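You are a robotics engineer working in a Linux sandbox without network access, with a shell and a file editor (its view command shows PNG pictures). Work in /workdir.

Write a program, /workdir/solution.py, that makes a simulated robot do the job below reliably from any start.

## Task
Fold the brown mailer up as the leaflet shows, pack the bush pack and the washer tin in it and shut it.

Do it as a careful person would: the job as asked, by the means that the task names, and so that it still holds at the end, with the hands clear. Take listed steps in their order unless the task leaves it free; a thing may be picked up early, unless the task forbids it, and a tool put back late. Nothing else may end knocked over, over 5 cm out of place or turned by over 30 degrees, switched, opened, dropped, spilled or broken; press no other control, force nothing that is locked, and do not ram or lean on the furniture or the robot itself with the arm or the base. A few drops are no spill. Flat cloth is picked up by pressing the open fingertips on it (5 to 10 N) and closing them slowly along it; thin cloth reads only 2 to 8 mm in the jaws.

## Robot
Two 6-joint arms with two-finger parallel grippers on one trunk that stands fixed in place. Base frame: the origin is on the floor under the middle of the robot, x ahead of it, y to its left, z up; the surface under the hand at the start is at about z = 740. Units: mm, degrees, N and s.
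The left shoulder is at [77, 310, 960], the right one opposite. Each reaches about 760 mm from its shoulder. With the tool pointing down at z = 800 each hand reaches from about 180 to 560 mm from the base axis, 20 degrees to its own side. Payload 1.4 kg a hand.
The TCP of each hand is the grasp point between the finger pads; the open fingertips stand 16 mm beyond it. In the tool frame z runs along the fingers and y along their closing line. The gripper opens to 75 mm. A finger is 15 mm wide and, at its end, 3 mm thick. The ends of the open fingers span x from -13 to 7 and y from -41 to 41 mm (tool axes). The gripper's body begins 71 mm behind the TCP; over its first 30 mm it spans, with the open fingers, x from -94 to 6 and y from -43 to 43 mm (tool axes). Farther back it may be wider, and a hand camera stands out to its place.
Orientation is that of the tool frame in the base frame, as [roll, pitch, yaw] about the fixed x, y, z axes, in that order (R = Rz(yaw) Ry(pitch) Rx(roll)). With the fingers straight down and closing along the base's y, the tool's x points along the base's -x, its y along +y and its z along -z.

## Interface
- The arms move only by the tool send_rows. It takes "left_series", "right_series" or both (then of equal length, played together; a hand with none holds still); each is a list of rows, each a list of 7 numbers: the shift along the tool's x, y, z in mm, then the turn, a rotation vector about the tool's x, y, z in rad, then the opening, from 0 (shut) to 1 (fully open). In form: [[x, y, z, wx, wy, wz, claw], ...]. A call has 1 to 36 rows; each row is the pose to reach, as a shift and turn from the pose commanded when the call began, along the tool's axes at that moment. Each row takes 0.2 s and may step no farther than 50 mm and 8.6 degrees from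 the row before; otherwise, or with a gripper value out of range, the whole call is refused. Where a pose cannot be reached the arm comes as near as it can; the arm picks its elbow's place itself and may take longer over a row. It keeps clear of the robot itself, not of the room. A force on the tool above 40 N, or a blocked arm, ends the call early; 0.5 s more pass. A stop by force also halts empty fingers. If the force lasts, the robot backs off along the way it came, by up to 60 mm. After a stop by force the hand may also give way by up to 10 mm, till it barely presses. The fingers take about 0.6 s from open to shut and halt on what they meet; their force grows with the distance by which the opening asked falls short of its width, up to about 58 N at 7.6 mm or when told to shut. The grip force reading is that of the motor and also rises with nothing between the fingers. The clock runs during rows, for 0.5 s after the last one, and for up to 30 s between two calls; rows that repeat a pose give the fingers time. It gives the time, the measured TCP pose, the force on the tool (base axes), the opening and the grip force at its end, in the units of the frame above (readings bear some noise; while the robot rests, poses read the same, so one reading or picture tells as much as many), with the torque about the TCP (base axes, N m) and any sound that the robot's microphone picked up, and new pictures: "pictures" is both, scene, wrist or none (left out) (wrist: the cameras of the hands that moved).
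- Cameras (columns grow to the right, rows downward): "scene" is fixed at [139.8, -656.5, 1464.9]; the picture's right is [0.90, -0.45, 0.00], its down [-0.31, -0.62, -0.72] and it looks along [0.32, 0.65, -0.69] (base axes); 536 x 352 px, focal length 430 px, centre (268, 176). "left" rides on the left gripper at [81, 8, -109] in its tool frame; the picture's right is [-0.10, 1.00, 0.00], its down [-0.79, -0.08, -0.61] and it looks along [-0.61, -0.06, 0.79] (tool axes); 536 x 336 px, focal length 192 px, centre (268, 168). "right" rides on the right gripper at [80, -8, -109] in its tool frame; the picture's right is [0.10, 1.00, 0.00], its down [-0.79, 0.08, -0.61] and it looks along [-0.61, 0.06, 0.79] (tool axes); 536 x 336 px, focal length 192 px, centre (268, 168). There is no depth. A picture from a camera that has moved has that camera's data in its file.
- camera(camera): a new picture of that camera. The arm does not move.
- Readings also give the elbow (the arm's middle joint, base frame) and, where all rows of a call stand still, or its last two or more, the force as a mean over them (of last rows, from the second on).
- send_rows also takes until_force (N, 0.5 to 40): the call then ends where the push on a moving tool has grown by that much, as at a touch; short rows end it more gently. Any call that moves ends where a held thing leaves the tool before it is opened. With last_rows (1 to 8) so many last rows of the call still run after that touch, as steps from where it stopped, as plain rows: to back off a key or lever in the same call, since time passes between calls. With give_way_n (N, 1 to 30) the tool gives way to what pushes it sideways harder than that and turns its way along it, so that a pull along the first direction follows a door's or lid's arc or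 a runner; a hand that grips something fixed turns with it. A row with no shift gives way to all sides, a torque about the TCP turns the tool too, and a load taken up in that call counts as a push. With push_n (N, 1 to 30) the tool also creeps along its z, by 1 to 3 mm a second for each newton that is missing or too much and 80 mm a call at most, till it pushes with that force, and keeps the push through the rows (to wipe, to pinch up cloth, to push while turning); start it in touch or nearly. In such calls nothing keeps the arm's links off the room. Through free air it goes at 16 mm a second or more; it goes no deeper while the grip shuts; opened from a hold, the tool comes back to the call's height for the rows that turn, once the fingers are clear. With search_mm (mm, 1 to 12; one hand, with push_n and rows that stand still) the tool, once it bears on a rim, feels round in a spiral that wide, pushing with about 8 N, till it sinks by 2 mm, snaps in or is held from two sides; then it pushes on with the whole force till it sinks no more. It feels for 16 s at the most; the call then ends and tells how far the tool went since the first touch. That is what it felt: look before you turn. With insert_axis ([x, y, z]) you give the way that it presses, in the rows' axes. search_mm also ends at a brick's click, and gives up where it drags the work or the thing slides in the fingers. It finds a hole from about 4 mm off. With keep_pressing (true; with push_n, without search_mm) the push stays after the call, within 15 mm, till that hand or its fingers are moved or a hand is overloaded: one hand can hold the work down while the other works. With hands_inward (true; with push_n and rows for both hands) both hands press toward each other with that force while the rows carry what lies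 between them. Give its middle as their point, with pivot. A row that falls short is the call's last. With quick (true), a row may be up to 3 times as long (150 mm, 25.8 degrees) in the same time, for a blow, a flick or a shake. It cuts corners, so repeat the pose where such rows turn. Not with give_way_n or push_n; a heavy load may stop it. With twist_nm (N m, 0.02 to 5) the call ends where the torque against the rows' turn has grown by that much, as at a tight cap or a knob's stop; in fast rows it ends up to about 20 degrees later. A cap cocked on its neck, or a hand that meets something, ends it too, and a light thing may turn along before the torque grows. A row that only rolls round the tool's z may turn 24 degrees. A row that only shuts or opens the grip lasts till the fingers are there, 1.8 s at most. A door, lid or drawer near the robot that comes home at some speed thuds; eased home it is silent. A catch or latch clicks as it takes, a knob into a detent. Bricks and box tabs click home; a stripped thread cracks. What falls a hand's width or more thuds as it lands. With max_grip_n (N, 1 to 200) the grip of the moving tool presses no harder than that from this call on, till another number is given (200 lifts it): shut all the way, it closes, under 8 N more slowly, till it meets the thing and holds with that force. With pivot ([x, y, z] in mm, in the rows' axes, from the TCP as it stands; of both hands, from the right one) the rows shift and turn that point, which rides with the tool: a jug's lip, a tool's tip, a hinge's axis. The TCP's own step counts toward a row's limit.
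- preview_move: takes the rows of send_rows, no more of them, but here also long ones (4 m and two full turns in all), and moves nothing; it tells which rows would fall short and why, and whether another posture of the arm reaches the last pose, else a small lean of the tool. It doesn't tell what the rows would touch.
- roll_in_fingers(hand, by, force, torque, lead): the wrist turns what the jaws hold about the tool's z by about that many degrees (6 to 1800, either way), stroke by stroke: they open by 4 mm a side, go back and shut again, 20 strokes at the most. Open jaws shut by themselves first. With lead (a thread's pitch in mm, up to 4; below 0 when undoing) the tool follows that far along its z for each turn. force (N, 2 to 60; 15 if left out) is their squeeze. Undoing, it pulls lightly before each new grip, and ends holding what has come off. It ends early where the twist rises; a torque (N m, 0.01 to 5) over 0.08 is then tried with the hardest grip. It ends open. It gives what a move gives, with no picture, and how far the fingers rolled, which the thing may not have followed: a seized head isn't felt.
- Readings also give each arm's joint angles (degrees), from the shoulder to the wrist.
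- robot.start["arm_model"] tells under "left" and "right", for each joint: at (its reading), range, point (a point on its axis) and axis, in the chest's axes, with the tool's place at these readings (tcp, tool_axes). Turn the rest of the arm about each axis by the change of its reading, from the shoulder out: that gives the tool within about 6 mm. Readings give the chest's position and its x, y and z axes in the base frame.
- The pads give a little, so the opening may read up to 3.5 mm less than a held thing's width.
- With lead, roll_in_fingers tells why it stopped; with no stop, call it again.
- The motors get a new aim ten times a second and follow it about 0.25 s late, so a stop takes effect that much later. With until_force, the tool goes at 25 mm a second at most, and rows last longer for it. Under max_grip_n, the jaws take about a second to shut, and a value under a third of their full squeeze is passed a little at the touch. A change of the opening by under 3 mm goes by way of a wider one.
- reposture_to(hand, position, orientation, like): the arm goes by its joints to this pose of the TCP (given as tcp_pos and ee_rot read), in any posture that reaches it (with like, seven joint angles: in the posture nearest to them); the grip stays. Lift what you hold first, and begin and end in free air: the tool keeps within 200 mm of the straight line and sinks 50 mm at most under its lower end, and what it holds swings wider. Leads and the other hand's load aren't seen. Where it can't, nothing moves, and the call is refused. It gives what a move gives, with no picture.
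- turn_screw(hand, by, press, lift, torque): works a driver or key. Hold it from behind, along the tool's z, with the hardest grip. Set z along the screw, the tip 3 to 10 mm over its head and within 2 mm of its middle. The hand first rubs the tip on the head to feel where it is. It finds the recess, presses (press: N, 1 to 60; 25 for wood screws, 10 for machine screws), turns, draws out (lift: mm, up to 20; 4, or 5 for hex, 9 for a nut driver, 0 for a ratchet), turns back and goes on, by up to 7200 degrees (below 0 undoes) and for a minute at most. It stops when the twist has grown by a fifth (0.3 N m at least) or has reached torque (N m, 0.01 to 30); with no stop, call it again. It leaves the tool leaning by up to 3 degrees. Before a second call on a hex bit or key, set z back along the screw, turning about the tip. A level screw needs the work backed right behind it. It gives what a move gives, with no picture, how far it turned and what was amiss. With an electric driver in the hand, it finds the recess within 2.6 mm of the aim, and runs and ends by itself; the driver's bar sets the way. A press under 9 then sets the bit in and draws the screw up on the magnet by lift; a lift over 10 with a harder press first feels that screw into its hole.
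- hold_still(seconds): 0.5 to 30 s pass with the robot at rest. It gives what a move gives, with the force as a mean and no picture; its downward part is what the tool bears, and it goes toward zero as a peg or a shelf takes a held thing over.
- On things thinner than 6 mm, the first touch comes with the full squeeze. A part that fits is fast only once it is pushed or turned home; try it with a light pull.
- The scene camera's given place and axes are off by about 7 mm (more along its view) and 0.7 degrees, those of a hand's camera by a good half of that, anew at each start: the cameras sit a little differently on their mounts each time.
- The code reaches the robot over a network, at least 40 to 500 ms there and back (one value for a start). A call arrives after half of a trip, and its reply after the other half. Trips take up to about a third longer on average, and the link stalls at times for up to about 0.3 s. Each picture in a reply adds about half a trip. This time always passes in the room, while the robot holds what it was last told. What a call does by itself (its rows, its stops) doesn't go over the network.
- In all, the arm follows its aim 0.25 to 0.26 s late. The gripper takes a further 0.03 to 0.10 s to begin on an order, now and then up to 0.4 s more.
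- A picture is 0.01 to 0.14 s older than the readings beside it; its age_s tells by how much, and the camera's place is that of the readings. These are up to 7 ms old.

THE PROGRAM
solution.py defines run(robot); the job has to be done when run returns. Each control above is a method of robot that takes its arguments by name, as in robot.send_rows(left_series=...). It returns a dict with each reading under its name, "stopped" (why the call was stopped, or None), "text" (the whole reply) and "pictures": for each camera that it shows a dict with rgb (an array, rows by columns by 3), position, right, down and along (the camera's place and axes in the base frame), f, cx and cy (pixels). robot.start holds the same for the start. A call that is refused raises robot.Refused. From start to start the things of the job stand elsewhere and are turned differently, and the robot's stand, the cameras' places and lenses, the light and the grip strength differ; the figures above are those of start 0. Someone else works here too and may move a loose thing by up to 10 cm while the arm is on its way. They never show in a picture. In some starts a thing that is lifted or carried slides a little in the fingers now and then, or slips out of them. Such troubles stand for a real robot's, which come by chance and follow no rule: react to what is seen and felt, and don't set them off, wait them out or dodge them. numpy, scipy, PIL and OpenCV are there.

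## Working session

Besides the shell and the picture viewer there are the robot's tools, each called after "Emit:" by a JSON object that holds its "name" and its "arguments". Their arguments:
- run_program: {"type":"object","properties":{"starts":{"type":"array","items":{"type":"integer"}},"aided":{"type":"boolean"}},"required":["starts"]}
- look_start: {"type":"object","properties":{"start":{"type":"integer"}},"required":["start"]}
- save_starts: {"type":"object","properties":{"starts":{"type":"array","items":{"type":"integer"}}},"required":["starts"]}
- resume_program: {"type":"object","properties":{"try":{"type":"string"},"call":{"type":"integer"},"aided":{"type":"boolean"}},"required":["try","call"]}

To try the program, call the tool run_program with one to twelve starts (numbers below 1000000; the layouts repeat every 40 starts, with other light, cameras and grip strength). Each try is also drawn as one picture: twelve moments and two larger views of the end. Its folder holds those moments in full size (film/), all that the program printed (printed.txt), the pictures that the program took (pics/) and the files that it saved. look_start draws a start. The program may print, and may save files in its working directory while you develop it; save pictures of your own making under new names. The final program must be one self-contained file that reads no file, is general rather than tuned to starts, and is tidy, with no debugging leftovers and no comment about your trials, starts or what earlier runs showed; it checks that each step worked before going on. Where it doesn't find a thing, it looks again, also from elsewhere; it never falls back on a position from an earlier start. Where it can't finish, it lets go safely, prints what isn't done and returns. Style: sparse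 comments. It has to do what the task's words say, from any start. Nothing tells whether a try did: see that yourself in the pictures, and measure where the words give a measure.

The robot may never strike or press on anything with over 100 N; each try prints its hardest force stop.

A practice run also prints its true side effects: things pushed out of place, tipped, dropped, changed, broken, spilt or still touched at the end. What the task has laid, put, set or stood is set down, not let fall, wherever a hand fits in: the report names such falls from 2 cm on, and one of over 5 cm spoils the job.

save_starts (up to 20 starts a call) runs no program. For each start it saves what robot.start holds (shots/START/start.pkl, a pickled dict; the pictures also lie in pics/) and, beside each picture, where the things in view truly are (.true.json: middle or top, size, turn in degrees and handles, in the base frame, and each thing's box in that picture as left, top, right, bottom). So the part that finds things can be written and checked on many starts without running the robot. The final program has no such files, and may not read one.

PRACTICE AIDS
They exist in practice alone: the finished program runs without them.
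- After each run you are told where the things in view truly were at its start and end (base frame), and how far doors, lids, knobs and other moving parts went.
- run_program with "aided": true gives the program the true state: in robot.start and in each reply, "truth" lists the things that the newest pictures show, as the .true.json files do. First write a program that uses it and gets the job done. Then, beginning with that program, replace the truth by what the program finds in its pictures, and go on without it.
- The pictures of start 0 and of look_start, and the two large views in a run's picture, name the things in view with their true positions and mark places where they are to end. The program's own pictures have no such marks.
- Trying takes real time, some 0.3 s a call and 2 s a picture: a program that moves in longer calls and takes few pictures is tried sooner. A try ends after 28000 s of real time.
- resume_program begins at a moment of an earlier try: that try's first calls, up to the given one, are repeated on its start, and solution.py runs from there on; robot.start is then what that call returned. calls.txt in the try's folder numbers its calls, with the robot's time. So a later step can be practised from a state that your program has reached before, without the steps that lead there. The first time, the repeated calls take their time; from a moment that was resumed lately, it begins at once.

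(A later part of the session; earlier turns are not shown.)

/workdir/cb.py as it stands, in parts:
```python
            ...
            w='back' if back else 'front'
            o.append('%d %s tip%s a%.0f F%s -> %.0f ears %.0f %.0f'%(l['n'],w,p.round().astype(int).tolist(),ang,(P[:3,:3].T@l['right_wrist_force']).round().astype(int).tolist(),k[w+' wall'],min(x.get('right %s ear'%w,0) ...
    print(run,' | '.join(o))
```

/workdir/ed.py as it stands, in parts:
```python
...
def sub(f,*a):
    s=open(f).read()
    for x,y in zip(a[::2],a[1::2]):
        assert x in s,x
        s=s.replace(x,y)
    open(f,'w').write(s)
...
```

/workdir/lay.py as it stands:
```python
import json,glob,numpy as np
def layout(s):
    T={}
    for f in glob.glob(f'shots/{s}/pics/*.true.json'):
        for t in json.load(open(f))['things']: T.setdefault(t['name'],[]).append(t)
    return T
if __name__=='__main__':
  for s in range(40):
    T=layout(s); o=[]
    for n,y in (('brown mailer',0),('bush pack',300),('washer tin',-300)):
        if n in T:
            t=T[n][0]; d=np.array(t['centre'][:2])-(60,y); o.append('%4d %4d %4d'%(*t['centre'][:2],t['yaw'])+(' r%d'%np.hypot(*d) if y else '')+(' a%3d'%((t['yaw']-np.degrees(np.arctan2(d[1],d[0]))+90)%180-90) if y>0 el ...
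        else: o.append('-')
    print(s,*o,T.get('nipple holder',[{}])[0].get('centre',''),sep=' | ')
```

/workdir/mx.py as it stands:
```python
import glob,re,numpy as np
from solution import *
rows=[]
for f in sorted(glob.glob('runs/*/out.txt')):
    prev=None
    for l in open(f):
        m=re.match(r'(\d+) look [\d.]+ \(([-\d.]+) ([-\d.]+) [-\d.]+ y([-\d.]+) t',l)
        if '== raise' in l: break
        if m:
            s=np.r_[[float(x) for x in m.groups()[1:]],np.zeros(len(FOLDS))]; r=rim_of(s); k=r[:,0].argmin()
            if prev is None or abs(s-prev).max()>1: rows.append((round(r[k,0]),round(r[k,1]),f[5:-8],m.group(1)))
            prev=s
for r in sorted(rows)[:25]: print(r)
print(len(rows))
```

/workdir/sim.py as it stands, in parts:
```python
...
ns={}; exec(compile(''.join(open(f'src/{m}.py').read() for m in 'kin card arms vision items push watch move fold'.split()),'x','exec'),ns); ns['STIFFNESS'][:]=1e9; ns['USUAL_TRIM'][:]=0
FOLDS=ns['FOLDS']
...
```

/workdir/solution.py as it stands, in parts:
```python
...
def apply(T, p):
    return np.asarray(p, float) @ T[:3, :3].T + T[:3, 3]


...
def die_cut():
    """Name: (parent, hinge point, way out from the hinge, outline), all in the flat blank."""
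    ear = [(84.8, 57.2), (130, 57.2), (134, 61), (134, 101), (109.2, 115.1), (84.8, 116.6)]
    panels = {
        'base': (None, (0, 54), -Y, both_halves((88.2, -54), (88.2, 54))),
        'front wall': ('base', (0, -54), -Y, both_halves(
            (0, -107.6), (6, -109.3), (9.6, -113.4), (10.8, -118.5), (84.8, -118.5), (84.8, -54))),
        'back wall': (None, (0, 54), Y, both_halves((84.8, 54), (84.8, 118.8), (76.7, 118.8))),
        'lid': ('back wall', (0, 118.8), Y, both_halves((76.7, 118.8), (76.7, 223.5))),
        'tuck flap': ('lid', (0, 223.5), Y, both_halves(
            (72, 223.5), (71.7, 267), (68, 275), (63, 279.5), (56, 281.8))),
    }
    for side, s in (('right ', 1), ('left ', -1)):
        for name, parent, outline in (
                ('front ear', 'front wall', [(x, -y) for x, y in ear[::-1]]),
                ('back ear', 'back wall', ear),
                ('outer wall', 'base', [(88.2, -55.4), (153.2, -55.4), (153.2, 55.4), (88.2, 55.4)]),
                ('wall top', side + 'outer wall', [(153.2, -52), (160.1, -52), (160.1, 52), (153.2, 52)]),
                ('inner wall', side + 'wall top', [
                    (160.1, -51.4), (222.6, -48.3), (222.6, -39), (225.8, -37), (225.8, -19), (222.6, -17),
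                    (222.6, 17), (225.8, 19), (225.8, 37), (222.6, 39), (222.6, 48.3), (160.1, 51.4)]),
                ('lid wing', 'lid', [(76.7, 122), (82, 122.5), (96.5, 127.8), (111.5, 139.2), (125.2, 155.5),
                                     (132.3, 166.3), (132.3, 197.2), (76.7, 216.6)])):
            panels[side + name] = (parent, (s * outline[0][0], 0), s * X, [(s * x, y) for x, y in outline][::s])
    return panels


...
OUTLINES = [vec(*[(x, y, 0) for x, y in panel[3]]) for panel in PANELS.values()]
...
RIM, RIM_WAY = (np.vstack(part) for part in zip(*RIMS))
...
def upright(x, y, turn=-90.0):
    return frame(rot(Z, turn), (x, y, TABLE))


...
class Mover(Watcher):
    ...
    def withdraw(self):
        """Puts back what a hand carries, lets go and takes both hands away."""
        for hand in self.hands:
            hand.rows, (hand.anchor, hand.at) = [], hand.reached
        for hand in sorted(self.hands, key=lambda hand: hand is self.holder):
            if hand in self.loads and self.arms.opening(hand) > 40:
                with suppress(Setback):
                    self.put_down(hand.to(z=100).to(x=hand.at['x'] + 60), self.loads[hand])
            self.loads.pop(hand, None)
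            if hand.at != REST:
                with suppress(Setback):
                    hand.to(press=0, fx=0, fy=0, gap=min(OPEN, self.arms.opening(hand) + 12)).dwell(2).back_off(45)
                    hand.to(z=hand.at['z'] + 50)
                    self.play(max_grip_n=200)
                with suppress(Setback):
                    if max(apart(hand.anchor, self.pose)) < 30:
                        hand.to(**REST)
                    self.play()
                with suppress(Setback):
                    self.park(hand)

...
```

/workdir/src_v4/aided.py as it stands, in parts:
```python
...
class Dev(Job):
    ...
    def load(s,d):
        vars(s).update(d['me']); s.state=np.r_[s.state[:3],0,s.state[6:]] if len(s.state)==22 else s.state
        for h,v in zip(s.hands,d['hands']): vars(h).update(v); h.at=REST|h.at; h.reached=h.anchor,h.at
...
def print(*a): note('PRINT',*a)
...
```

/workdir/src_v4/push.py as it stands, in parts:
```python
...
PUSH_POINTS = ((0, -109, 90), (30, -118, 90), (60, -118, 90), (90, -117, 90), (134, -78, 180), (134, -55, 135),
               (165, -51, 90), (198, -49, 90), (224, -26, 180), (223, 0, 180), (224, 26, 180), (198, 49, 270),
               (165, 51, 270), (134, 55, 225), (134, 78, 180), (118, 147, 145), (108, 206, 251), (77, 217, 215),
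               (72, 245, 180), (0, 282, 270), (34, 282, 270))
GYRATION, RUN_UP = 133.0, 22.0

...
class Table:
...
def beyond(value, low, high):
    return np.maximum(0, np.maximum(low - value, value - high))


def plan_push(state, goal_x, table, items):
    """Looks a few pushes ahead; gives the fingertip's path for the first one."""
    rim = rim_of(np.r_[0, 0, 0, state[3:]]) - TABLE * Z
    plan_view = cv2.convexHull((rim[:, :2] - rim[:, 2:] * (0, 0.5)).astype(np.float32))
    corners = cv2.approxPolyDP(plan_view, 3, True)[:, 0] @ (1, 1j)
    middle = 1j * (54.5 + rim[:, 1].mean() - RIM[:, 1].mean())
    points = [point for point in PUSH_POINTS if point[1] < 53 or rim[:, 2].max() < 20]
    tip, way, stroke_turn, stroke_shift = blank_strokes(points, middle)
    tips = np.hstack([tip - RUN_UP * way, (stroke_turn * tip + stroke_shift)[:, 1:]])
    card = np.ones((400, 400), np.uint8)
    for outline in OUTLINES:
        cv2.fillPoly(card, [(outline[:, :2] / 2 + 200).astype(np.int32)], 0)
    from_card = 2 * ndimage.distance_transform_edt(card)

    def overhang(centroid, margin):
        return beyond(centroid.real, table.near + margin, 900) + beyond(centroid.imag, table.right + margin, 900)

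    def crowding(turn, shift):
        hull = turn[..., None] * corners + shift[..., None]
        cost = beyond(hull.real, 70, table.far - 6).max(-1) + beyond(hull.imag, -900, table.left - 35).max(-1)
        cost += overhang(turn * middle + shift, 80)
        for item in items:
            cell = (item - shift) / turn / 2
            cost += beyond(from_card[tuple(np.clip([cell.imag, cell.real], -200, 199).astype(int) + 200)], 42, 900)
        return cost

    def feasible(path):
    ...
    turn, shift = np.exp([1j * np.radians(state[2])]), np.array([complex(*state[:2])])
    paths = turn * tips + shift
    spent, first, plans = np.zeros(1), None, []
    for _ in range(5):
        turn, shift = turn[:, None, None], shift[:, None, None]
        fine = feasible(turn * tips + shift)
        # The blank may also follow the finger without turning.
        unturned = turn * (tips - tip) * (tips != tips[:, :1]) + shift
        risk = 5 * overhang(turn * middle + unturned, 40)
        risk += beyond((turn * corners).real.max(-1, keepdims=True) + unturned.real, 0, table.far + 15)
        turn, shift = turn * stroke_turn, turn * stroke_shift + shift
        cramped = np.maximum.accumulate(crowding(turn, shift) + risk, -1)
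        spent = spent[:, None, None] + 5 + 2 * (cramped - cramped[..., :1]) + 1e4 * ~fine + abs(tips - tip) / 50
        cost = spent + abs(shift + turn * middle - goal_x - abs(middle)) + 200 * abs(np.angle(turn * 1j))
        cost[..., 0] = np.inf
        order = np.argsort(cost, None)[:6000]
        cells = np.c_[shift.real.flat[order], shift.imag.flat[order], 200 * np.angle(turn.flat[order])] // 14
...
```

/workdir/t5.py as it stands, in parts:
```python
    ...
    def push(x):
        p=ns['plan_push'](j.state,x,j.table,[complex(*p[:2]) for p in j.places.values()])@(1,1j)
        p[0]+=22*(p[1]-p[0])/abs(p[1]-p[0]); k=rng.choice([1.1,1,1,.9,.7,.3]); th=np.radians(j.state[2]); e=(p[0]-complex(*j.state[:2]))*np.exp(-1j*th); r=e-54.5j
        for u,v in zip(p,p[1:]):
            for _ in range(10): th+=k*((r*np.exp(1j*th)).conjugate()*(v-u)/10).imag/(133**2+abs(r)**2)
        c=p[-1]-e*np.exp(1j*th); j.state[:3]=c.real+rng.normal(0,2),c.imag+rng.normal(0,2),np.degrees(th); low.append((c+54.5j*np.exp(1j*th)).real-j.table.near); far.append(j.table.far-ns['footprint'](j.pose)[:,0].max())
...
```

View /workdir/v/a.png

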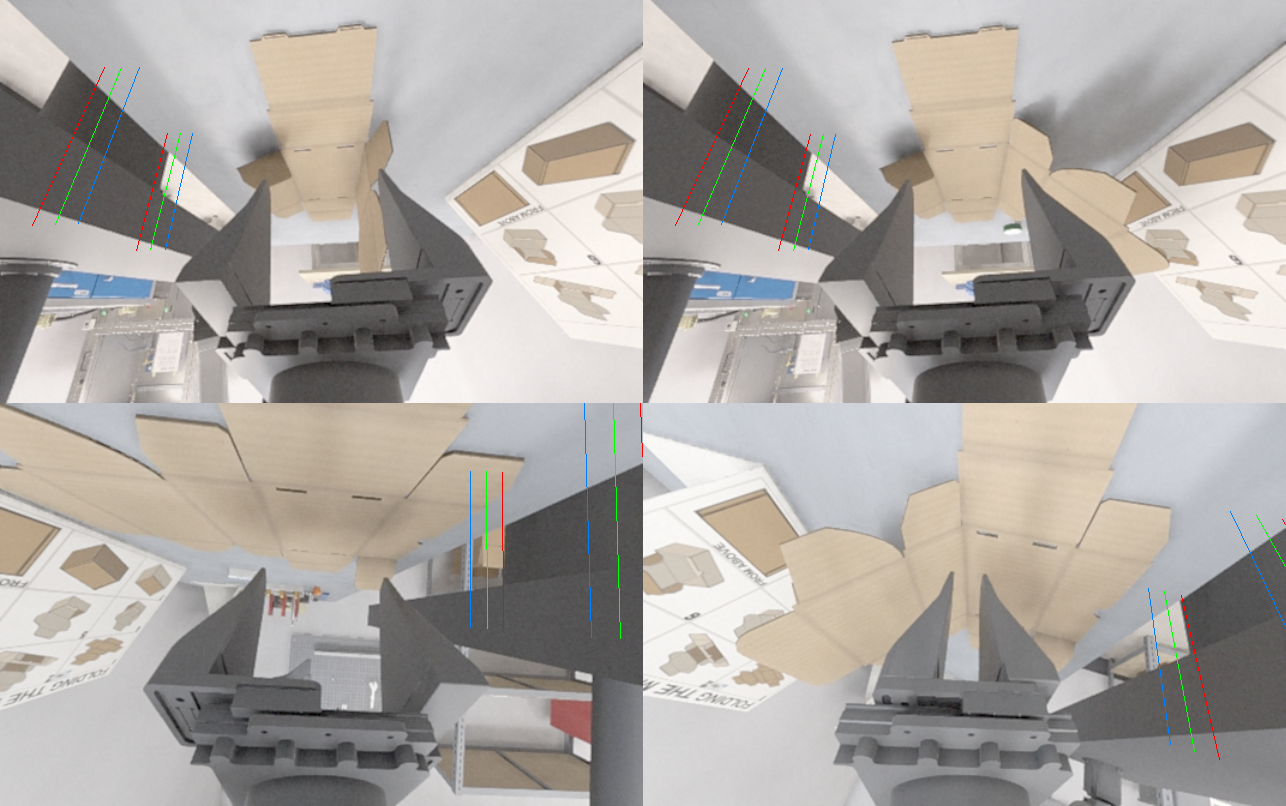

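```bash
cd /workdir && sed -i 's/r=rim_of(s); k=r\[:,0\].argmin()/r=np.vstack([rim_of(s),apply(upright(*s[:3]),np.vstack(OUTLINES))]); q=np.hypot(*r[:,:2].T); k=q.argmin()/; s/rows.append((round(r\[k,0\])/rows.append((round(float(q[k]),1),round(r[k,0])/; s/\[:25\]/[:12]/' mx.py && python3 mx.py; python3 -c "
from solution import *
for s in ((288.9,123.7,-146.2),(288.2,125.5,-145.6),(282.9,134.1,-142.6)):
    r=apply(upright(*s),np.vstack(OUTLINES+[RIM])); q=np.hypot(*r[:,:2].T); print(q.min(), r[q.argmin()], r[r[:,0].argmin()])
"; grep look runs/072_start231/out.txt | head -14; sed -n 1,22p runs/059_start50/out.txt | cut -c1-120; cat pu.py | head -30
```

```text
(2.8, 3, -1, '059_start64', '50')
(85.2, 84, 13, '072_start231', '119')
(85.4, 81, 25, '072_start231', '106')
(85.5, 85, 10, '059_start50', '77')
(97.4, 96, -18, '045_start1', '131')
(97.6, 96, -16, '045_start1', '120')
(98.9, 98, 9, '072_start231', '92')
(99.8, 98, -17, '045_start1', '109')
(102.1, 100, -19, '045_start1', '98')
(104.1, 90, -53, '049_start1', '73')
(104.8, 104, -10, '059_start50', '90')
(106.9, 105, -19, '072_start231', '145')
279
85.67868191783664 [ 80.68076906  28.83487538 740.        ] [ 77.05377891  40.00514586 740.        ]
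85.84065440756073 [ 80.98559296  28.45965006 740.        ] [ 77.24182902  39.591327   740.        ]
85.22343035677882 [ 81.04827261  26.34787635 740.        ] [ 76.72705241  37.26836425 740.        ]
64 look 1.00 (395.9 79.9 -0.1 y138.7 t0)  | err [1,-1,1]
69 look 0.97 (395.9 79.9 -0.3 y138.7 t0)  | err [1,-1,0]
78 look 0.94 (340.0 -19.5 0.3 y163.0 t0)  | err [0,-1,1]
83 look 0.96 (340.0 -19.5 0.3 y162.9 t0)  | err [-1,-2,1]
92 look 0.98 (321.1 53.0 0.2 y-174.5 t0)  | err [0,-1,1]
97 look 0.82 (321.1 53.2 0.3 y-174.4 t0)  | err [-5,-2,0]
106 look 0.99 (286.3 125.2 0.1 y-141.8 t0)  | err [0,0,0]
111 look 0.99 (286.4 125.1 0.1 y-141.7 t0)  | err [1,-2,0]
119 look 0.99 (307.2 64.1 0.1 y-157.8 t0)  | err [-1,0,0]
124 look 0.99 (307.3 64.0 0.2 y-157.8 t0)  | err [0,-1,0]
132 look 0.99 (323.1 79.8 0.1 y-136.4 t0)  | err [-1,-1,0]
137 look 0.97 (323.1 79.9 0.3 y-136.4 t0)  | err [-3,-2,0]
145 look 0.98 (257.2 26.3 0.1 y-116.9 t0)  | err [0,0,1]
150 look 0.80 (257.4 26.2 0.3 y-116.8 t0)  | err [-1,2,1]
== get_ready() @ 0 t 0
-- find the blank
33 calib 0.99  | err [476,-145,-226]
37 bush pack [308,150,126] [318,158,750,127,0]
40 bush pack [310,150,126] [318,158,750,127,0]
45 bush pack [500,292,182] [502,307,750,-179,0]
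49 look 0.98 (489.8 -132.6 -0.1 y135.2 t0)  | err [1,21,-1]
54 look 0.98 (489.7 -132.6 -0.2 y135.3 t0)  | err [0,21,-1]
63 look 1.00 (425.0 -12.0 0.1 y-177.0 t0)  | err [13,12,-2]
68 look 0.85 (425.2 -12.6 0.2 y-177.4 t0)  | err [13,10,-1]
77 look 1.00 (305.2 71.6 0.2 y-155.0 t0)  | err [12,4,-1]
82 look 0.88 (305.0 71.5 0.1 y-155.0 t0)  | err [13,4,-1]
90 look 0.99 (314.1 78.8 0.0 y-144.8 t0)  | err [13,3,-1]
95 look 0.85 (314.4 78.7 0.1 y-144.6 t0)  | err [14,4,-1]
104 look 0.99 (392.9 63.4 0.1 y-102.0 t0)  | err [13,-6,-1]
109 look 0.88 (393.0 63.2 0.2 y-101.9 t0)  | err [12,-7,-1]
117 look 1.00 (371.9 54.2 -0.0 y-90.8 t0)  | err [12,-9,-1]
122 look 0.99 (371.9 54.2 -0.0 y-90.8 t0)  | err [11,-9,-1]
130 look 0.99 (378.3 16.8 0.3 y-89.1 t0)  | err [12,-11,-1]
-- see the blank from close by
218 calib 0.96  | err [372,4,-91]
== raise_walls() @ 219 t 310
# pushes: actual turn vs. the sticking model along the finger's real path
from vis import *
import sys
for run in sys.argv[1:]:
    L=load(run); a=mkarms(); lk=None; seq=[]
    for i,l in enumerate(L):
        if l['args'].get('push_n'): seq.append(i)
        if 'look' in l:
            if seq and lk:
                h=a.left if 'left_series' in L[seq[0]]['args'] else a.right; h.trim=lk['cal'][h.name][0]
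                P=[]
                for k in [seq[0]-1]+seq:
                    a.reply=L[k]; T=h.true_tool(a.joints(h),h.trim); P.append(apply(T,(0,0,16)))
                s0,s1=lk['after'],l['look']['after']
                e=apply(inv(upright(*s1[:3])),P[-1]); b=apply(inv(upright(*s0[:3])),P[0])
                r=complex(*e[:2])-54.5j; th=np.radians(s0[2]); p0=complex(*s0[:2])+np.exp(1j*th)*complex(*e[:2]); pts=[p0]+[complex(*p[:2]) for p in P[1:]]
                for u,v in zip(pts,pts[1:]):
                    for _ in range(30): th+=((r*np.exp(1j*th)).conjugate()*(v-u)/30).imag/(133**2+abs(r)**2)
                print(run,seq[0],h.name[0],'from',b[:2].round(),'end',e.round(),'len %.0f'%abs(pts[-1]-p0),'turn %.0f model %.0f'%(s1[2]-s0[2],np.degrees(th)-s0[2]),'tool z,y in blank',(upright(*s0[:3])[:3,:3].T@T[:3,2])[:2].round(1),(upright(*s0[:3])[:3,:3].T@T[:3,1])[:2].round(1), [round(p[2]-740,1) for p in P[1:]])
            lk=l['look']; seq=[]
```

```bash
cd /workdir && cat > fl.py <<'E'
import sys,glob,pickle,numpy as np
from solution import *
def I(a): return str(np.round(a).astype(int).tolist()).replace(' ','')
for run in sys.argv[2:]:
  for d in sorted(glob.glob(f'runs/{run}*/log.pkl')):
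    L=pickle.load(open(d,'rb'))
    for i,l in enumerate(L):
        if l['args'].get('max_grip_n')==int(sys.argv[1]) and 'right_series' in l['args'] and len(l['args']['right_series'])==5:
            lk=[m['look'] for m in L[i:] if 'look' in m]; pk=[m['look'] for m in L[:i] if 'look' in m][-1]
            w='front wall' if int(sys.argv[1])<14 else 'back wall'
            print(d[5:8],d.split('start')[1][:-8],l['n'],'x%.0f'%pk['after'][0],*[I(m['right_wrist_force'])+'%.0f'%m['right_opening']+('STOP' if m['stopped'] else '') for m in L[i-2:i+3] if 'right_wrist_force' in m],'->',round(lk[0]['known'].get(w,-1)),round(lk[0]['after'][3+FOLDS.index(w)]))
E
python3 fl.py 10 066 067 068 072; echo; python3 fl.py 16 068 072; cat sim.py | head -40
```

```text
066 106 234 x380 [0,2,11]75 [-3,1,28]75 [-3,2,27]71 [2,1,17]47 [-3,-2,10]0 -> 0 14
066 121 265 x376 [-1,1,12]75 [0,2,29]75 [0,2,28]69 [4,1,15]31 [2,1,10]0 -> 0 13
066 144 272 x379 [-1,0,12]74 [-3,0,27]74 [-2,0,26]71 [-2,-4,14]26 [2,2,10]0 -> 0 14
066 49 244 x384 [-1,-1,10]75 [-2,0,28]75 [-2,1,27]71 [-7,-3,4]62STOP [-3,-2,0]73 -> 0 13
066 55 218 x387 [0,1,9]75 [-3,0,27]75 [0,3,28]70 [4,3,20]49 [-4,-3,10]0 -> 0 14
066 63 231 x389 [1,3,12]75 [0,2,28]75 [-2,1,27]71 [-5,-2,4]62STOP [4,3,-2]74 -> 0 14
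066 69 234 x393 [-3,-2,13]75 [-1,2,26]75 [-2,1,26]73 [-2,-2,17]24 [0,-1,13]0 -> 0 -1
066 69 277 x382 [-3,0,18]75 [-2,1,29]75 [1,2,29]73 [-4,-2,1]56STOP [0,1,-2]68 -> 0 15
066 71 322 x383 [0,1,9]75 [-3,0,27]75 [0,2,28]68 [4,2,16]39 [-2,-1,9]0 -> 0 11
066 73 219 x383 [1,2,9]75 [-3,0,27]75 [-2,0,26]70 [1,1,24]62 [-2,-3,10]0 -> 0 16
066 79 247 x396 [-2,0,10]74 [-4,0,28]74 [-1,2,28]69 [5,3,0]45STOP [4,3,-2]18 -> 0 12
066 86 254 x382 [0,-1,14]75 [3,3,29]75 [-1,1,26]70 [-3,-1,15]26 [-3,-1,10]0 -> 0 0
066 86 269 x387 [2,3,12]75 [-1,0,27]75 [2,3,28]71 [5,3,-1]58STOP [3,3,-2]24 -> 1 12
067 54 231 x376 [-2,-1,11]74 [0,2,29]74 [-2,0,29]71 [3,1,20]48 [0,0,9]0 -> 17 14
068 160 204 x365 [0,0,8]75 [0,0,28]75 [-1,0,27]67 [-2,-2,16]42 [3,2,8]0 -> 0 7
068 160 219 x369 [-1,-1,10]75 [0,2,28]75 [-2,0,27]70 [-2,0,22]61 [-2,1,22]61 -> 8 23
068 162 249 x364 [2,2,11]75 [3,2,28]75 [1,3,28]70 [-2,0,20]60 [0,-1,8]0 -> 0 14
068 163 217 x384 [0,2,12]75 [-3,1,28]75 [-4,1,27]73 [-2,-1,12]0 [0,0,12]0 -> 0 0
068 163 232 x379 [0,1,12]75 [-3,0,27]75 [-1,2,27]73 [4,4,22]66 [3,3,9]0 -> 0 16
068 164 247 x377 [-1,-1,10]75 [0,1,28]75 [1,3,28]69 [-3,0,18]57 [-3,-2,9]0 -> 1 14
068 165 215 x371 [1,1,16]74 [0,1,29]74 [3,3,9]72STOP [2,3,8]40STOP [1,-1,1]75 -> 0 -2
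068 165 228 x375 [2,1,14]75 [5,3,27]74 [-1,1,27]71 [-2,0,18]35 [4,3,11]0 -> -1 2
068 165 243 x373 [3,3,18]75 [3,3,30]75 [2,2,29]67 [-3,0,21]61 [-2,0,22]61 -> 5 22
068 167 204 x385 [-1,0,12]75 [-3,2,28]75 [-3,1,27]72 [2,0,18]50 [1,0,9]0 -> 0 12
068 168 245 x381 [0,2,11]75 [-3,0,28]75 [-2,1,28]71 [5,3,24]64 [0,2,23]61 -> 0 18
068 170 246 x376 [-2,-1,13]75 [-3,2,28]75 [-1,2,28]71 [-3,-1,16]35 [1,0,9]0 -> 0 17
068 171 232 x370 [1,1,8]74 [-2,1,27]74 [-1,2,26]70 [-5,-4,9]7 [-1,0,8]0 -> 0 10
068 172 232 x376 [0,2,10]75 [-3,1,28]75 [-2,2,27]69 [-4,-2,16]44 [-3,-2,9]0 -> 0 14
068 173 207 x367 [1,1,6]75 [-4,2,28]75 [-4,3,27]70 [5,3,15]15 [4,1,9]0 -> 0 9
068 176 270 x381 [1,1,10]75 [0,0,27]75 [1,2,27]70 [0,0,16]28 [-1,0,11]0 -> 0 -1
068 176 285 x378 [-2,-2,12]75 [-1,3,28]75 [-2,2,28]70 [1,0,21]43 [-1,-2,10]0 -> 0 6
068 176 300 x374 [0,2,12]75 [2,3,28]75 [1,2,28]65 [-4,-1,18]61 [-2,-1,19]61 -> 8 26
072 231 324 x379 [-2,-2,11]75 [-1,1,28]75 [1,2,28]69 [-2,-1,18]35 [-2,-3,10]1 -> 0 7
072 231 339 x380 [-1,0,11]75 [-3,1,27]75 [1,4,10]72STOP [-2,0,6]50STOP [-3,0,-2]75 -> 10 5
072 231 352 x397 [-2,0,10]75 [2,1,27]75 [-1,0,28]67 [-2,0,23]61 [0,0,23]61 -> 8 22

068 160 174 x365 [4,3,12]75 [2,2,31]75 [0,1,30]74 [0,2,19]33 [0,3,13]0 -> 0 1
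068 162 174 x362 [3,4,11]75 [1,2,31]75 [0,2,29]74 [-2,1,14]0 [-2,1,12]0 -> 0 0
068 162 189 x365 [3,2,9]75 [2,0,30]75 [0,0,30]71 [-4,3,19]14 [-1,3,12]0 -> 0 0
068 162 204 x367 [0,0,9]75 [0,1,29]75 [2,1,28]74 [2,1,14]16 [1,1,12]0 -> 0 0
068 162 219 x369 [3,4,12]74 [0,1,29]74 [2,4,30]71 [4,2,22]58 [4,1,20]58 -> 0 0
068 163 187 x383 [6,4,14]75 [1,2,30]75 [-2,0,30]72 [3,1,18]39 [3,2,12]0 -> 0 1
068 164 202 x369 [0,-1,10]74 [1,1,29]74 [3,3,30]73 [4,1,16]30 [3,3,11]0 -> 0 6
068 164 217 x369 [-4,-1,9]74 [4,4,31]74 [2,1,30]74 [6,1,20]60 [8,0,20]60 -> 7 1
068 165 174 x288 [-2,-2,13]75 [4,2,30]75 [3,1,29]72 [1,0,9]0 [1,1,9]0 -> 0 10
068 167 174 x381 [3,3,12]75 [-1,1,30]75 [-2,1,31]72 [5,-1,15]39 [1,1,12]0 -> 0 11
068 168 215 x377 [-4,-3,8]75 [-2,0,30]75 [2,2,29]72 [0,0,20]34 [1,2,13]0 -> 0 9
068 170 216 x372 [-5,-1,10]75 [0,3,30]75 [0,1,28]72 [-2,3,21]42 [-2,3,13]0 -> 0 1
068 171 187 x373 [1,1,11]75 [0,0,30]75 [1,0,30]72 [3,1,9]0 [1,2,10]0 -> 0 7
068 171 202 x374 [-4,-1,10]75 [3,2,30]74 [-1,1,30]73 [2,1,25]60 [3,1,24]58 -> 7 0
068 172 187 x379 [-3,-2,9]75 [0,1,30]75 [0,0,30]72 [4,1,15]32 [2,2,12]0 -> 0 7
068 172 202 x378 [-4,-2,11]75 [0,0,30]75 [1,1,30]73 [2,1,24]58 [1,2,22]58 -> 8 0
068 173 162 x371 [1,1,11]75 [0,1,30]75 [2,3,30]73 [1,2,14]19 [2,1,9]0 -> 0 8
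068 173 177 x370 [-3,-2,10]75 [-1,1,29]75 [1,1,30]73 [7,-1,20]60 [6,0,20]60 -> 8 0
068 176 214 x358 [3,1,11]75 [3,2,31]75 [2,0,29]73 [-2,2,19]24 [-3,2,13]0 -> 0 1
068 176 229 x362 [2,3,12]75 [2,2,30]75 [2,2,29]73 [6,2,19]58 [5,1,19]58 -> 4 1
072 231 283 x334 [3,2,12]75 [0,0,30]75 [2,3,32]73 [0,3,17]34 [1,1,10]0 -> 0 11
# kinematic rehearsal with true places: clearances against card, leaflet, fixture, trunk, other arm
import sys,des,pickle
from des import *
from dry import Dry,rpy
from lay import layout
ns={}; exec(compile(''.join(open(f'src/{m}.py').read() for m in 'kin card arms vision items push watch move fold'.split()),'x','exec'),ns); ns['STIFFNESS'][:]=1e9; ns['USUAL_TRIM'][:]=0
FOLDS=ns['FOLDS']
def boxd(P,B): return np.linalg.norm(np.maximum(0,np.maximum(B.min(0)-P,P-B.max(0))),axis=1)
class Chk(Dry):
    on=True; skip=()
    def test(s,Q):
        if not s.on: return
        j=s.j; key=(j.state.tobytes(),s.skip)
        if getattr(s,'ck',0)!=key: s.ck=key; s.card=card(dict(zip(FOLDS,j.state[3:])),s.skip,j.pose)
        for h in Q:
            o=[k for k in HANDS if k!=h][0]; qo=Q.get(o,joints_for(o,s.T[o])[0])
            P=np.vstack(cloud(h,Q[h],s.g[h]*75)); d=P[:,2]-740; w=np.full(len(P),'table',object)
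            for t,n in [(boxd(apply(inv(frame(rot(Y,-63),(j.leaflet_x,0,740))),P),box((0,297),(-260,260),(-100,0))),'leaflet')]+[(boxd(P,B),'fixture') for B in s.fix]:
                w[t<d]=n; d=np.minimum(d,t)
            key=(o,qo.tobytes(),s.g[o])
            if getattr(s,'key',0)!=key: s.key=key; s.tree=(cKDTree(np.vstack(cloud(o,qo,s.g[o]*75))),np.array(['@'+n for n in NAMES])[LAB])
            for T,l in [s.card,s.tree]:
                e,i=T.query(P,distance_upper_bound=20); k=e<d; w[k]=l[i[k]]; d=np.minimum(d,e)
            for n,M in (('fin',FIN),('body',BODY)):
                i=np.flatnonzero(M)[d[M].argmin()]; s.w[h[0]+n]=min(s.w.get(h[0]+n,(99,)),(int(round(d[i])),NAMES[LAB[i]]+'/'+w[i],s.i))
            m=min((Q[h]-JOINT_LO).min(),(JOINT_HI-Q[h]).min(),(Q[h][2]-24)/2); s.w[h[0]+'joint']=min(s.w.get(h[0]+'joint',(99,)),(int(m),str(Q[h].round().astype(int).tolist()).replace(' ',''),s.i))
    def tell(s,name,n):
        x=[f'{k[0]}:{v[1]} {v[0]}@{v[2]}' for k,v in s.w.items() if v[0]<dict(fin=4,body=12,joint=4)[k[1:]]]
        f=sys._getframe()
        while f.f_code.co_name in ('tell','send_rows','reposture_to','play','jump','look','locate','views','linger','approach','park','rest','bear_down'): f=f.f_back
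        if x: print('  ',f.f_code.co_name,f.f_lineno-f.f_code.co_firstlineno,name,n,' | '.join(x))
        return s.rep()
    def rep(s): return dict(super().rep(),**{h+'_opening':s.g[h]*75 or (50 if 'take' in (sys._getframe(5).f_code.co_name,) else 2.5) for h in HANDS} if len(__import__('traceback').extract_stack())>5 else {})
    def reposture_to(s,hand,position,orientation,like=None):
        a=joints_for(hand,s.T[hand])[0]; s.T[hand]=frame(rpy(orientation),position); b=joints_for(hand,s.T[hand])[0]; s.w={}
        for s.i in range(1,9): s.test({hand:a+(b-a)*s.i/8})
        return s.tell('jump',8)
    def send_rows(s,**k):
        rows={h:k[h+'_series'] for h in HANDS if h+'_series' in k}; T0=dict(s.T); s.w={}
        for s.i in range(len(next(iter(rows.values())))):
```

```bash
cd /workdir && grep -H "PRINT.*left the tool" runs/*/out.txt | cut -c1-150; grep -H "left the tool" runs/0[6-7]*/printed.txt | cut -c1-150; echo; cat runs/06[2-8]*/out.txt | grep -E "PRINT|FAILED" | sed -E 's/row [0-9]+/row/; s/at [0-9]+ N.*//' | cut -c1-140 | sort | uniq -c | sort -rn; grep -l "== pack" runs/*/out.txt | wc -l; cat ed.py; cat src/items.py
```

```text
runs/062_start104/out.txt:PRINT While trying to pack the bush pack: stopped in row 8 (left hand): the held thing left the tool; the commanded pose is 
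runs/066_start121/out.txt:PRINT While trying to pack the bush pack: stopped in row 7 (left hand): the held thing left the tool; the commanded pose is 
runs/068_start165/out.txt:PRINT While trying to pack the washer tin: stopped in row 7 (right hand): the held thing left the tool; the commanded pose i
runs/068_start167/out.txt:PRINT While trying to pack the washer tin: stopped in row 8 (right hand): the held thing left the tool; the commanded pose i
runs/068_start170/out.txt:PRINT While trying to pack the washer tin: stopped in row 9 (right hand): the held thing left the tool; the commanded pose i
runs/068_start170/out.txt:PRINT While trying to pack the bush pack: stopped in row 7 (left hand): the held thing left the tool; the commanded pose is 
runs/068_start170/out.txt:PRINT While trying to pack the bush pack: stopped in row 8 (left hand): the held thing left the tool; the commanded pose is 
runs/070_start179/printed.txt:While trying to pack the washer tin: stopped in row 5 (right hand): the held thing left the tool; the commanded pose is 

      8 PRINT While trying to lift the front wall: stopped in row (right hand): the force on the tool passed its limit 
      6 PRINT While trying to bring the blank in front of the robot: the mailer is not clearly seen
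      5 PRINT While trying to move the bush pack out of the way: the bush pack is not where it was
      4 PRINT While trying to pack the bush pack: the bush pack is not where it was
      4 PRINT While trying to pack the bush pack: stopped in row (left hand): the held thing left the tool; the commanded pose is now the measured o
      4 FAILED Unfinished('could not fold the tuck flap')
      3 PRINT While trying to stand the front wall up: out of reach, approached as far as the arm can: row (row 19: the arm would meet the robot's b
      3 PRINT While trying to pack the washer tin: stopped in row (right hand): the held thing left the tool; the commanded pose is now the measured
      2 PRINT While trying to roll the left wall in: stopped in row (right hand): the force on the tool passed its limit 
      2 PRINT While trying to raise the back wall: out of reach, approached as far as the arm can: row (row 1: the arm would meet the robot's body; 
      2 PRINT While trying to pack the washer tin: the washer tin is not in the jaws
      2 PRINT While trying to bring the blank in front of the robot: stopped in row (left hand): the force on the tool passed its limit 
      1 PRINT While trying to roll the right wall in: stopped in row (left hand): the force on the tool passed its limit 
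      1 PRINT While trying to roll the left wall in: stopped in row (left hand): the force on the tool passed its limit 
      1 PRINT While trying to raise the back wall: out of reach, approached as far as the arm can: row (row 2: the arm would meet the robot's body; 
      1 FAILED Unfinished('could not stand the front wall up')
      1 FAILED Unfinished('could not roll the left wall in')
      1 FAILED Unfinished('could not raise the back wall')
      1 FAILED Unfinished('could not press the lid home')
      1 FAILED Unfinished('could not pack the bush pack')
      1 FAILED Unfinished('could not move the bush pack out of the way')
      1 FAILED Unfinished('could not bring the blank in front of the robot')
26
import re
def put(f,code):
    """replace (or append) methods/functions by name"""
    s=open(f).read()
    ind=re.match(r'\n*( *)',code).group(1)
    for m in re.finditer(rf'^{ind}def (\w+)\(.*?(?=^{ind}def |\Z)',code,re.S|re.M):
        new=m.group(0).rstrip()+'\n'
        o=re.search(rf'^{ind}def {m.group(1)}\([^\n]*\n(?:(?:{ind} +[^\n]*)?\n)*',s,re.M)
        if o: s=s[:o.start()]+new+s[o.start()+len(o.group(0).rstrip())+1:]
        else: s=s.rstrip()+'\n\n'+('' if ind else '\n')+new
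    open(f,'w').write(s)
def sub(f,*a):
    s=open(f).read()
    for x,y in zip(a[::2],a[1::2]):
        assert x in s,x
        s=s.replace(x,y)
    open(f,'w').write(s)
def drop(f,*names):
    s=open(f).read()
    for n in names: s=re.sub(rf'^( *)def {n}\([^\n]*\n(?:(?:\1 +[^\n]*)?\n)*','',s,flags=re.M)
    open(f,'w').write(s.rstrip()+'\n')


def oblong(x, y0, y1):
    return vec((-x, y0), (x, y0), (x, y1), (-x, y1))


def disc(r):
    return r * vec(*[way_of(deg) for deg in range(0, 360, 15)])


# Name: (height, the colour that gives it away, its side and then the patches on its top as outline and colour).
ITEMS = {
    'washer tin': (18, vec(-1.3, 2, -0.7), [(disc(26), (25, 60, 30)), (disc(26), (60, 125, 65)), (disc(23), (205,) * 3)]),
    'bush pack': (20, vec(-1, 0, 1), [
        (oblong(37, -25, 25), (105,) * 3), (oblong(37, -25, 25), (235,) * 3), (oblong(36, 10, 24), (70, 100, 165)),
        (oblong(31, 14, 19), (135, 160, 205)), (oblong(22, -19, -9), (160,) * 3), (oblong(28, -1, 3), (200,) * 3)]),
}


def features(light):
    light = np.where(np.isnan(light), np.nanmedian(light, (0, 1)), light)
    return cv2.GaussianBlur((light - 0.6 * light.mean(2, keepdims=True)).astype(np.float32), (0, 0), 0.8)


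def match_item(view, name, near):
    """Compares the view around a place with drawings of the item; gives the score, x, y and turn."""
    height, _, patches = ITEMS[name]
    points = grid(*(c + np.arange(-80, 81, 2) for c in near), height)
    light = view.unrolled(view.light, points)
    light[view.unrolled(view.brown(), points) > 0] = np.nanpercentile(light[..., 1], 60)
    seen, ray = features(light), inv(view.eye())[:3, 3] - (*near, TABLE)

    def match(turn):
        drawing = np.full((101, 101, 3), (132, 137, 146), np.uint8)
        for k, (outline, colour) in enumerate(patches):
            corners = outline @ rot(Z, turn)[:2, :2].T
            corners = np.vstack([corners, corners + (k == 0) * height * ray[:2] / ray[2]])
            hull = cv2.convexHull((16 * corners[:, ::-1] + 800).astype(np.int32))
            cv2.fillConvexPoly(drawing, hull, colour, shift=4)
        score = cv2.matchTemplate(seen, features(np.log(cv2.pyrDown(drawing) + 8.0)), cv2.TM_CCOEFF_NORMED)
        return score.max(), *points[25:-25, 25:-25].reshape(-1, 3)[score.argmax(), :2], turn

    if name == 'washer tin':
        return match(0)
    turn = max(map(match, range(0, 360, 15)))[3]
    return max(map(match, turn + np.arange(-7.5, 8, 1.5)))


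def find_item(views, name, expected=None):
    points, matches = grid(np.arange(100, 820, 4), np.arange(-680, 680, 4), 15), [(0, 0, 0, 0)]
    for view in views:
        colour = view.unrolled(view.light, points) @ ITEMS[name][1]
        ray = inv(view.eye())[:3, 3] - points
        colour[ray[..., 2] < (ray ** 2).sum(2) / 1500] = np.nan
        if np.isnan(colour).all():
            continue
        colour = cv2.GaussianBlur(np.nan_to_num(colour - np.nanmedian(colour)), (0, 0), 3)
        peaks = (colour == ndimage.maximum_filter(colour, 15)) & (colour > 0.04)
        matches += [match_item(view, name, near[:2]) for near in points[peaks][np.argsort(-colour[peaks])[:6]]]
    scores, places = np.hsplit(vec(*matches), [1])
    if expected is not None:
        scores[np.linalg.norm((places - expected)[:, :2], axis=1) < 20] += 0.17
    return places[scores.argmax()] if scores.max() > 0.67 else None


def footprint(pose):
    return np.vstack([apply(pose, RIM * scale) for scale in (1, 0.8)])[:, :2]
```

```bash
cd /workdir && grep -l plan_push *.py; cat lay.py; for f in $(grep -l plan_push t*.py); do echo "## $f"; cat $f; done; nproc
```

```text
rp.py
solution.py
t5.py
import json,glob,numpy as np
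def layout(s):
    T={}
    for f in glob.glob(f'shots/{s}/pics/*.true.json'):
        for t in json.load(open(f))['things']: T.setdefault(t['name'],[]).append(t)
    return T
if __name__=='__main__':
  for s in range(40):
    T=layout(s); o=[]
    for n,y in (('brown mailer',0),('bush pack',300),('washer tin',-300)):
        if n in T:
            t=T[n][0]; d=np.array(t['centre'][:2])-(60,y); o.append('%4d %4d %4d'%(*t['centre'][:2],t['yaw'])+(' r%d'%np.hypot(*d) if y else '')+(' a%3d'%((t['yaw']-np.degrees(np.arctan2(d[1],d[0]))+90)%180-90) if y>0 else ''))
        else: o.append('-')
    print(s,*o,T.get('nipple holder',[{}])[0].get('centre',''),sep=' | ')
## t5.py
# push planning on all layouts with a sloppy blank
from sim import *
from multiprocessing import Pool
def one(n):
    rng=np.random.default_rng(n); Chk.on=False; j=Sim(n%40); j.said=[]; low=[]; far=[]
    def push(x):
        p=ns['plan_push'](j.state,x,j.table,[complex(*p[:2]) for p in j.places.values()])@(1,1j)
        p[0]+=22*(p[1]-p[0])/abs(p[1]-p[0]); k=rng.choice([1.1,1,1,.9,.7,.3]); th=np.radians(j.state[2]); e=(p[0]-complex(*j.state[:2]))*np.exp(-1j*th); r=e-54.5j
        for u,v in zip(p,p[1:]):
            for _ in range(10): th+=k*((r*np.exp(1j*th)).conjugate()*(v-u)/10).imag/(133**2+abs(r)**2)
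        c=p[-1]-e*np.exp(1j*th); j.state[:3]=c.real+rng.normal(0,2),c.imag+rng.normal(0,2),np.degrees(th); low.append((c+54.5j*np.exp(1j*th)).real-j.table.near); far.append(j.table.far-ns['footprint'](j.pose)[:,0].max())
    j.push_blank=push
    try: j.lay_out(12); e=''
    except Exception as x: e=repr(x)
    return '%d:%d/%d/%d%s'%(n,len(low),min(low),min(far),e)
if __name__=='__main__':
    with Pool(4) as P: print(*P.map(one,list(map(int,sys.argv[1:])) or range(40)))
2
```

```bash
cd /workdir && sed -n 40,80p sim.py | cut -c1-260; python3 - <<'E'
from ed import *
sub('t5.py',"low=[]; far=[]","low=[]; far=[]; ped=[]","; far.append(","; ped.append(np.hypot(*ns['footprint'](j.pose).T).min()); far.append(","'%d:%d/%d/%d%s'%(n,len(low),min(low),min(far),e)","'%d:%d/%d/%d/%d%s'%(n,len(low),min(low),min(far),min(ped),e)","Pool(4)","Pool(2)")
E
export OMP_NUM_THREADS=1; time python3 t5.py
```

```text
        for s.i in range(len(next(iter(rows.values())))):
            for h in rows: r=rows[h][s.i]; s.T[h]=T0[h]@frame(expm(r[3:6]),r[:3]); s.g[h]=r[6]
            s.test({h:joints_for(h,s.T[h])[0] for h in rows})
        return s.tell('rows',s.i+1)
CV=np.vstack([surf((f+[0,37.5,0])*[1,s,1],12) for s in (1,-1) for f in FINGER]+[surf(p,12) for p in HAND[1:]]); TR={}
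_order=ns['Hand'].order
def order(s,p):
    ns['STIFFNESS'][:]=(250,250,200,14,14,12); T=_order(s,p); ns['STIFFNESS'][:]=1e9
    d=boxd(apply(T,CV),box((-60,165),(-430,430),(790,862))).min(); f=sys._getframe()
    while f.f_code.co_name in 'order to dwell carry reaches approach bear_down jump hold park rest'.split():
        if f.f_code.co_name=='reaches': d=99
        f=f.f_back
    k=f.f_code.co_name+s.name[0]
    if d<TR.get(k,(24,))[0]: TR[k]=(int(d),*[int(p[a]) for a in 'x y z front press'.split()])
    return _order(s,p)
ns['Hand'].order=order
__import__('atexit').register(lambda:print('trunk',TR))
class Sim(ns['Job']):
    def __init__(s,n):
        s.d=d=Chk(n); d.j=s; super().__init__(d); T=layout(n); P=lambda n:vec(*T[n][0]['centre'][:2],T[n][0]['yaw'])
        s.state=np.r_[P('brown mailer'),np.zeros(17)]; s.true={n:P(n) for n in ns['ITEMS']}; s.places=dict(s.true)
        fx,fy=P('nipple holder')[:2] if 'nipple holder' in T else (np.clip(round((max(s.state[0]+85,ns['footprint'](s.pose)[:,0].max()-150)-40)/50)*50+40,390,590),max(380,s.true['bush pack'][1]+110))
        s.leaflet_x=fx+165; bare=ns['grid'](np.arange(fx-274+50,850,8),np.arange(-380,fy-75,8)).reshape(-1,3)[:,:2]; s.table=__import__('types').SimpleNamespace(bare=bare[(bare[:,0]<fx+130)|(abs(bare[:,1])>280)],near=fx-274,far=fx+165,right=-640,left=fy-38)
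        d.fix=[box((fx-135,fx+75),(fy-38,900),(700,762)),box((fx-65,fx+65),(fy-16,900),(700,790)),box((fx-80,fx+80),(fy+45,900),(700,850))]
        s.choose_bench(294,372)
        for h in sorted(s.hands,key=lambda h:-abs(s.arms.reading(h)[1,3])): s.arms.jump(h)
    def look(s,*h,**k): s.play()
    def views(s,*h): s.play(); return []
    def calibrate(s,*a): pass
    def locate(s,n,*h): s.play(); s.places[n]=s.true[n]; return s.true[n]
    def grasp(s,h,n):
        a,l=super().grasp(h,n); sk=round((np.degrees(np.arctan2(a[1,0],a[0,0]))-s.true[n][2])%180-90)*('pack' in n)
        if sk or l!=dict(front=27,out=0): print(n[:4],sk,*l.values(),end='; ')
        return a,l
    def take(s,h,n):
        super().take(h,n)
        if s.aim is not None: s.true[n]=vec(*s.aim,0)
    aim=None
    def set_aside(s,h,n,spot): s.aim=spot; s.said+=[n[:4],spot.astype(int).tolist()]; super().set_aside(h,n,spot); s.aim=None
    def push_blank(s,x): super().push_blank(x); s.state[:3]=x,0,-90
    def go(s,step,skip='',on=True,**k):
bush 0 27 14; bush 0 12 0; bush 12 27 -7; bush -12 27 0; bush 0 12 0; bush -12 27 0; 0:3/183/1/223 1:4/171/5/136 2:2/204/-6/242 3:4/95/108/232 4:5/77/3/104 5:4/163/11/147 6:4/193/-28/133 7:3/141/54/233 8:4/112/73/239 9:7/109/9/160 10:6/83/40/220 11:3/197/9/222 12:5/102/23/246 13:7/102/25/164 14:4/183/-17/119 15:4/140/19/228 16:5/157/13/130 17:3/185/14/229 18:2/194/3/184 19:2/199/9/242 20:3/202/-10/234 21:6/148/38/246 22:6/110/5/71 23:7/145/8/237 24:9/90/56/177 25:5/168/4/206 26:3/152/19/247 27:2/105/99/246 28:8/108/42/187 29:8/139/0/189 30:2/196/1/189 31:8/116/12/89 32:7/74/4/115 33:4/111/74/249 34:6/103/48/237 35:3/186/11/232 36:3/167/11/147 37:4/104/61/241 38:4/161/40/238 39:6/102/43/139
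trunk {}
real	0m42.846s
user	1m8.651s
sys	0m10.772s
```

```bash
cd /workdir && python3 - <<'E'
from ed import *
sub('src/push.py',
"GYRATION, RUN_UP = 133.0, 22.0","GYRATION, RUN_UP, PEDESTAL_RADIUS = 133.0, 22.0, 85.0",
"def plan_push(state, goal_x, table, items):","def plan_push(state, goal_x, table, items, snags):",
"""    points = [point for point in PUSH_POINTS if point[1] < 53 or rim[:, 2].max() < 20]
""","""    shunned = KDTree([(0, 0), *snags, *RIM[rim[:, 2] > 20, :2]])
    points = [point for point in PUSH_POINTS if (point[1] < 53 or rim[:, 2].max() < 20) and shunned.query(point[:2])[0] > 12]
""",
"""    def crowding(turn, shift):
""","""    def intrusion(place, radius, turn, shift):
        cell = (place - shift) / turn / 2
        return beyond(from_card[tuple(np.clip([cell.imag, cell.real], -200, 199).astype(int) + 200)], radius, 900)

    def crowding(turn, shift):
""",
"""        cost += overhang(turn * middle + shift, 80)
        for item in items:
            cell = (item - shift) / turn / 2
            cost += beyond(from_card[tuple(np.clip([cell.imag, cell.real], -200, 199).astype(int) + 200)], 42, 900)
        return cost
""","""        cost += overhang(turn * middle + shift, 80) + 2 * intrusion(0, PEDESTAL_RADIUS + 15, turn, shift)
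        return cost + sum(intrusion(item, 42, turn, shift) for item in items)
""",
"risk = 5 * overhang(turn * middle + unturned, 40)","risk = 5 * overhang(turn * middle + unturned, 40) + intrusion(0, PEDESTAL_RADIUS - 15, turn, unturned)")
sub('t5.py',"j.places.values()])@","j.places.values()],[])@")
E
export OMP_NUM_THREADS=1; python3 t5.py; python3 t5.py 1 41 81 121 161 201 31 71 111 151 191 231 10 50 90 130 22 62 102 142 182 4 44 84 32 72 112 6 46 86 14 54 94
```

```text
bush 0 27 14; bush 0 12 0; bush 12 27 -7; bush -12 27 0; bush -12 27 0; bush 0 12 0; 0:3/183/1/223 1:5/180/-1/116 2:2/204/-6/242 3:4/95/108/232 4:8/86/6/120 5:4/163/11/147 6:6/192/-20/125 7:3/141/54/233 8:4/112/73/239 9:7/109/9/160 10:6/83/40/220 11:3/193/-8/240 12:5/102/23/246 13:7/102/25/164 14:4/183/-17/119 15:4/140/19/228 16:4/147/13/114 17:3/185/14/229 18:2/194/3/184 19:2/199/9/242 20:3/202/-10/234 21:6/148/38/246 22:4/155/3/94 23:7/145/8/237 24:9/90/56/177 25:4/194/8/216 26:3/152/19/247 27:2/105/99/246 28:8/108/42/187 29:8/139/0/189 30:2/196/1/189 31:8/148/3/115 32:7/74/4/115 33:4/111/74/249 34:6/103/48/237 35:3/186/11/232 36:4/190/8/155 37:4/104/61/241 38:4/162/31/238 39:6/102/43/139
trunk {}
bush 0 27 14; bush 0 27 14; bush 0 27 14; bush 0 27 14; bush 0 27 14; bush 0 27 14; 1:5/180/-1/116 41:4/155/14/85 81:4/174/5/116 121:5/180/-10/113 161:4/188/-2/134 201:6/180/-3/115 31:8/148/3/115 71:7/150/7/128 111:7/168/13/129 151:6/160/2/133 191:9/171/-1/146 231:9/110/0/49 10:6/83/40/220 50:7/81/39/197 90:6/78/44/204 130:7/60/36/150 22:4/155/3/94 62:5/165/-6/128 102:5/165/19/133 142:5/169/-3/128 182:4/155/7/95 4:8/86/6/120 44:7/106/-3/149 84:4/155/11/184 32:7/74/4/115 72:9/74/4/129 112:4/101/48/129 6:6/192/-20/125 46:7/188/-9/119 86:7/171/-2/84 14:4/183/-17/119 54:2/199/-18/146 94:2/202/-20/145
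trunk {}
```

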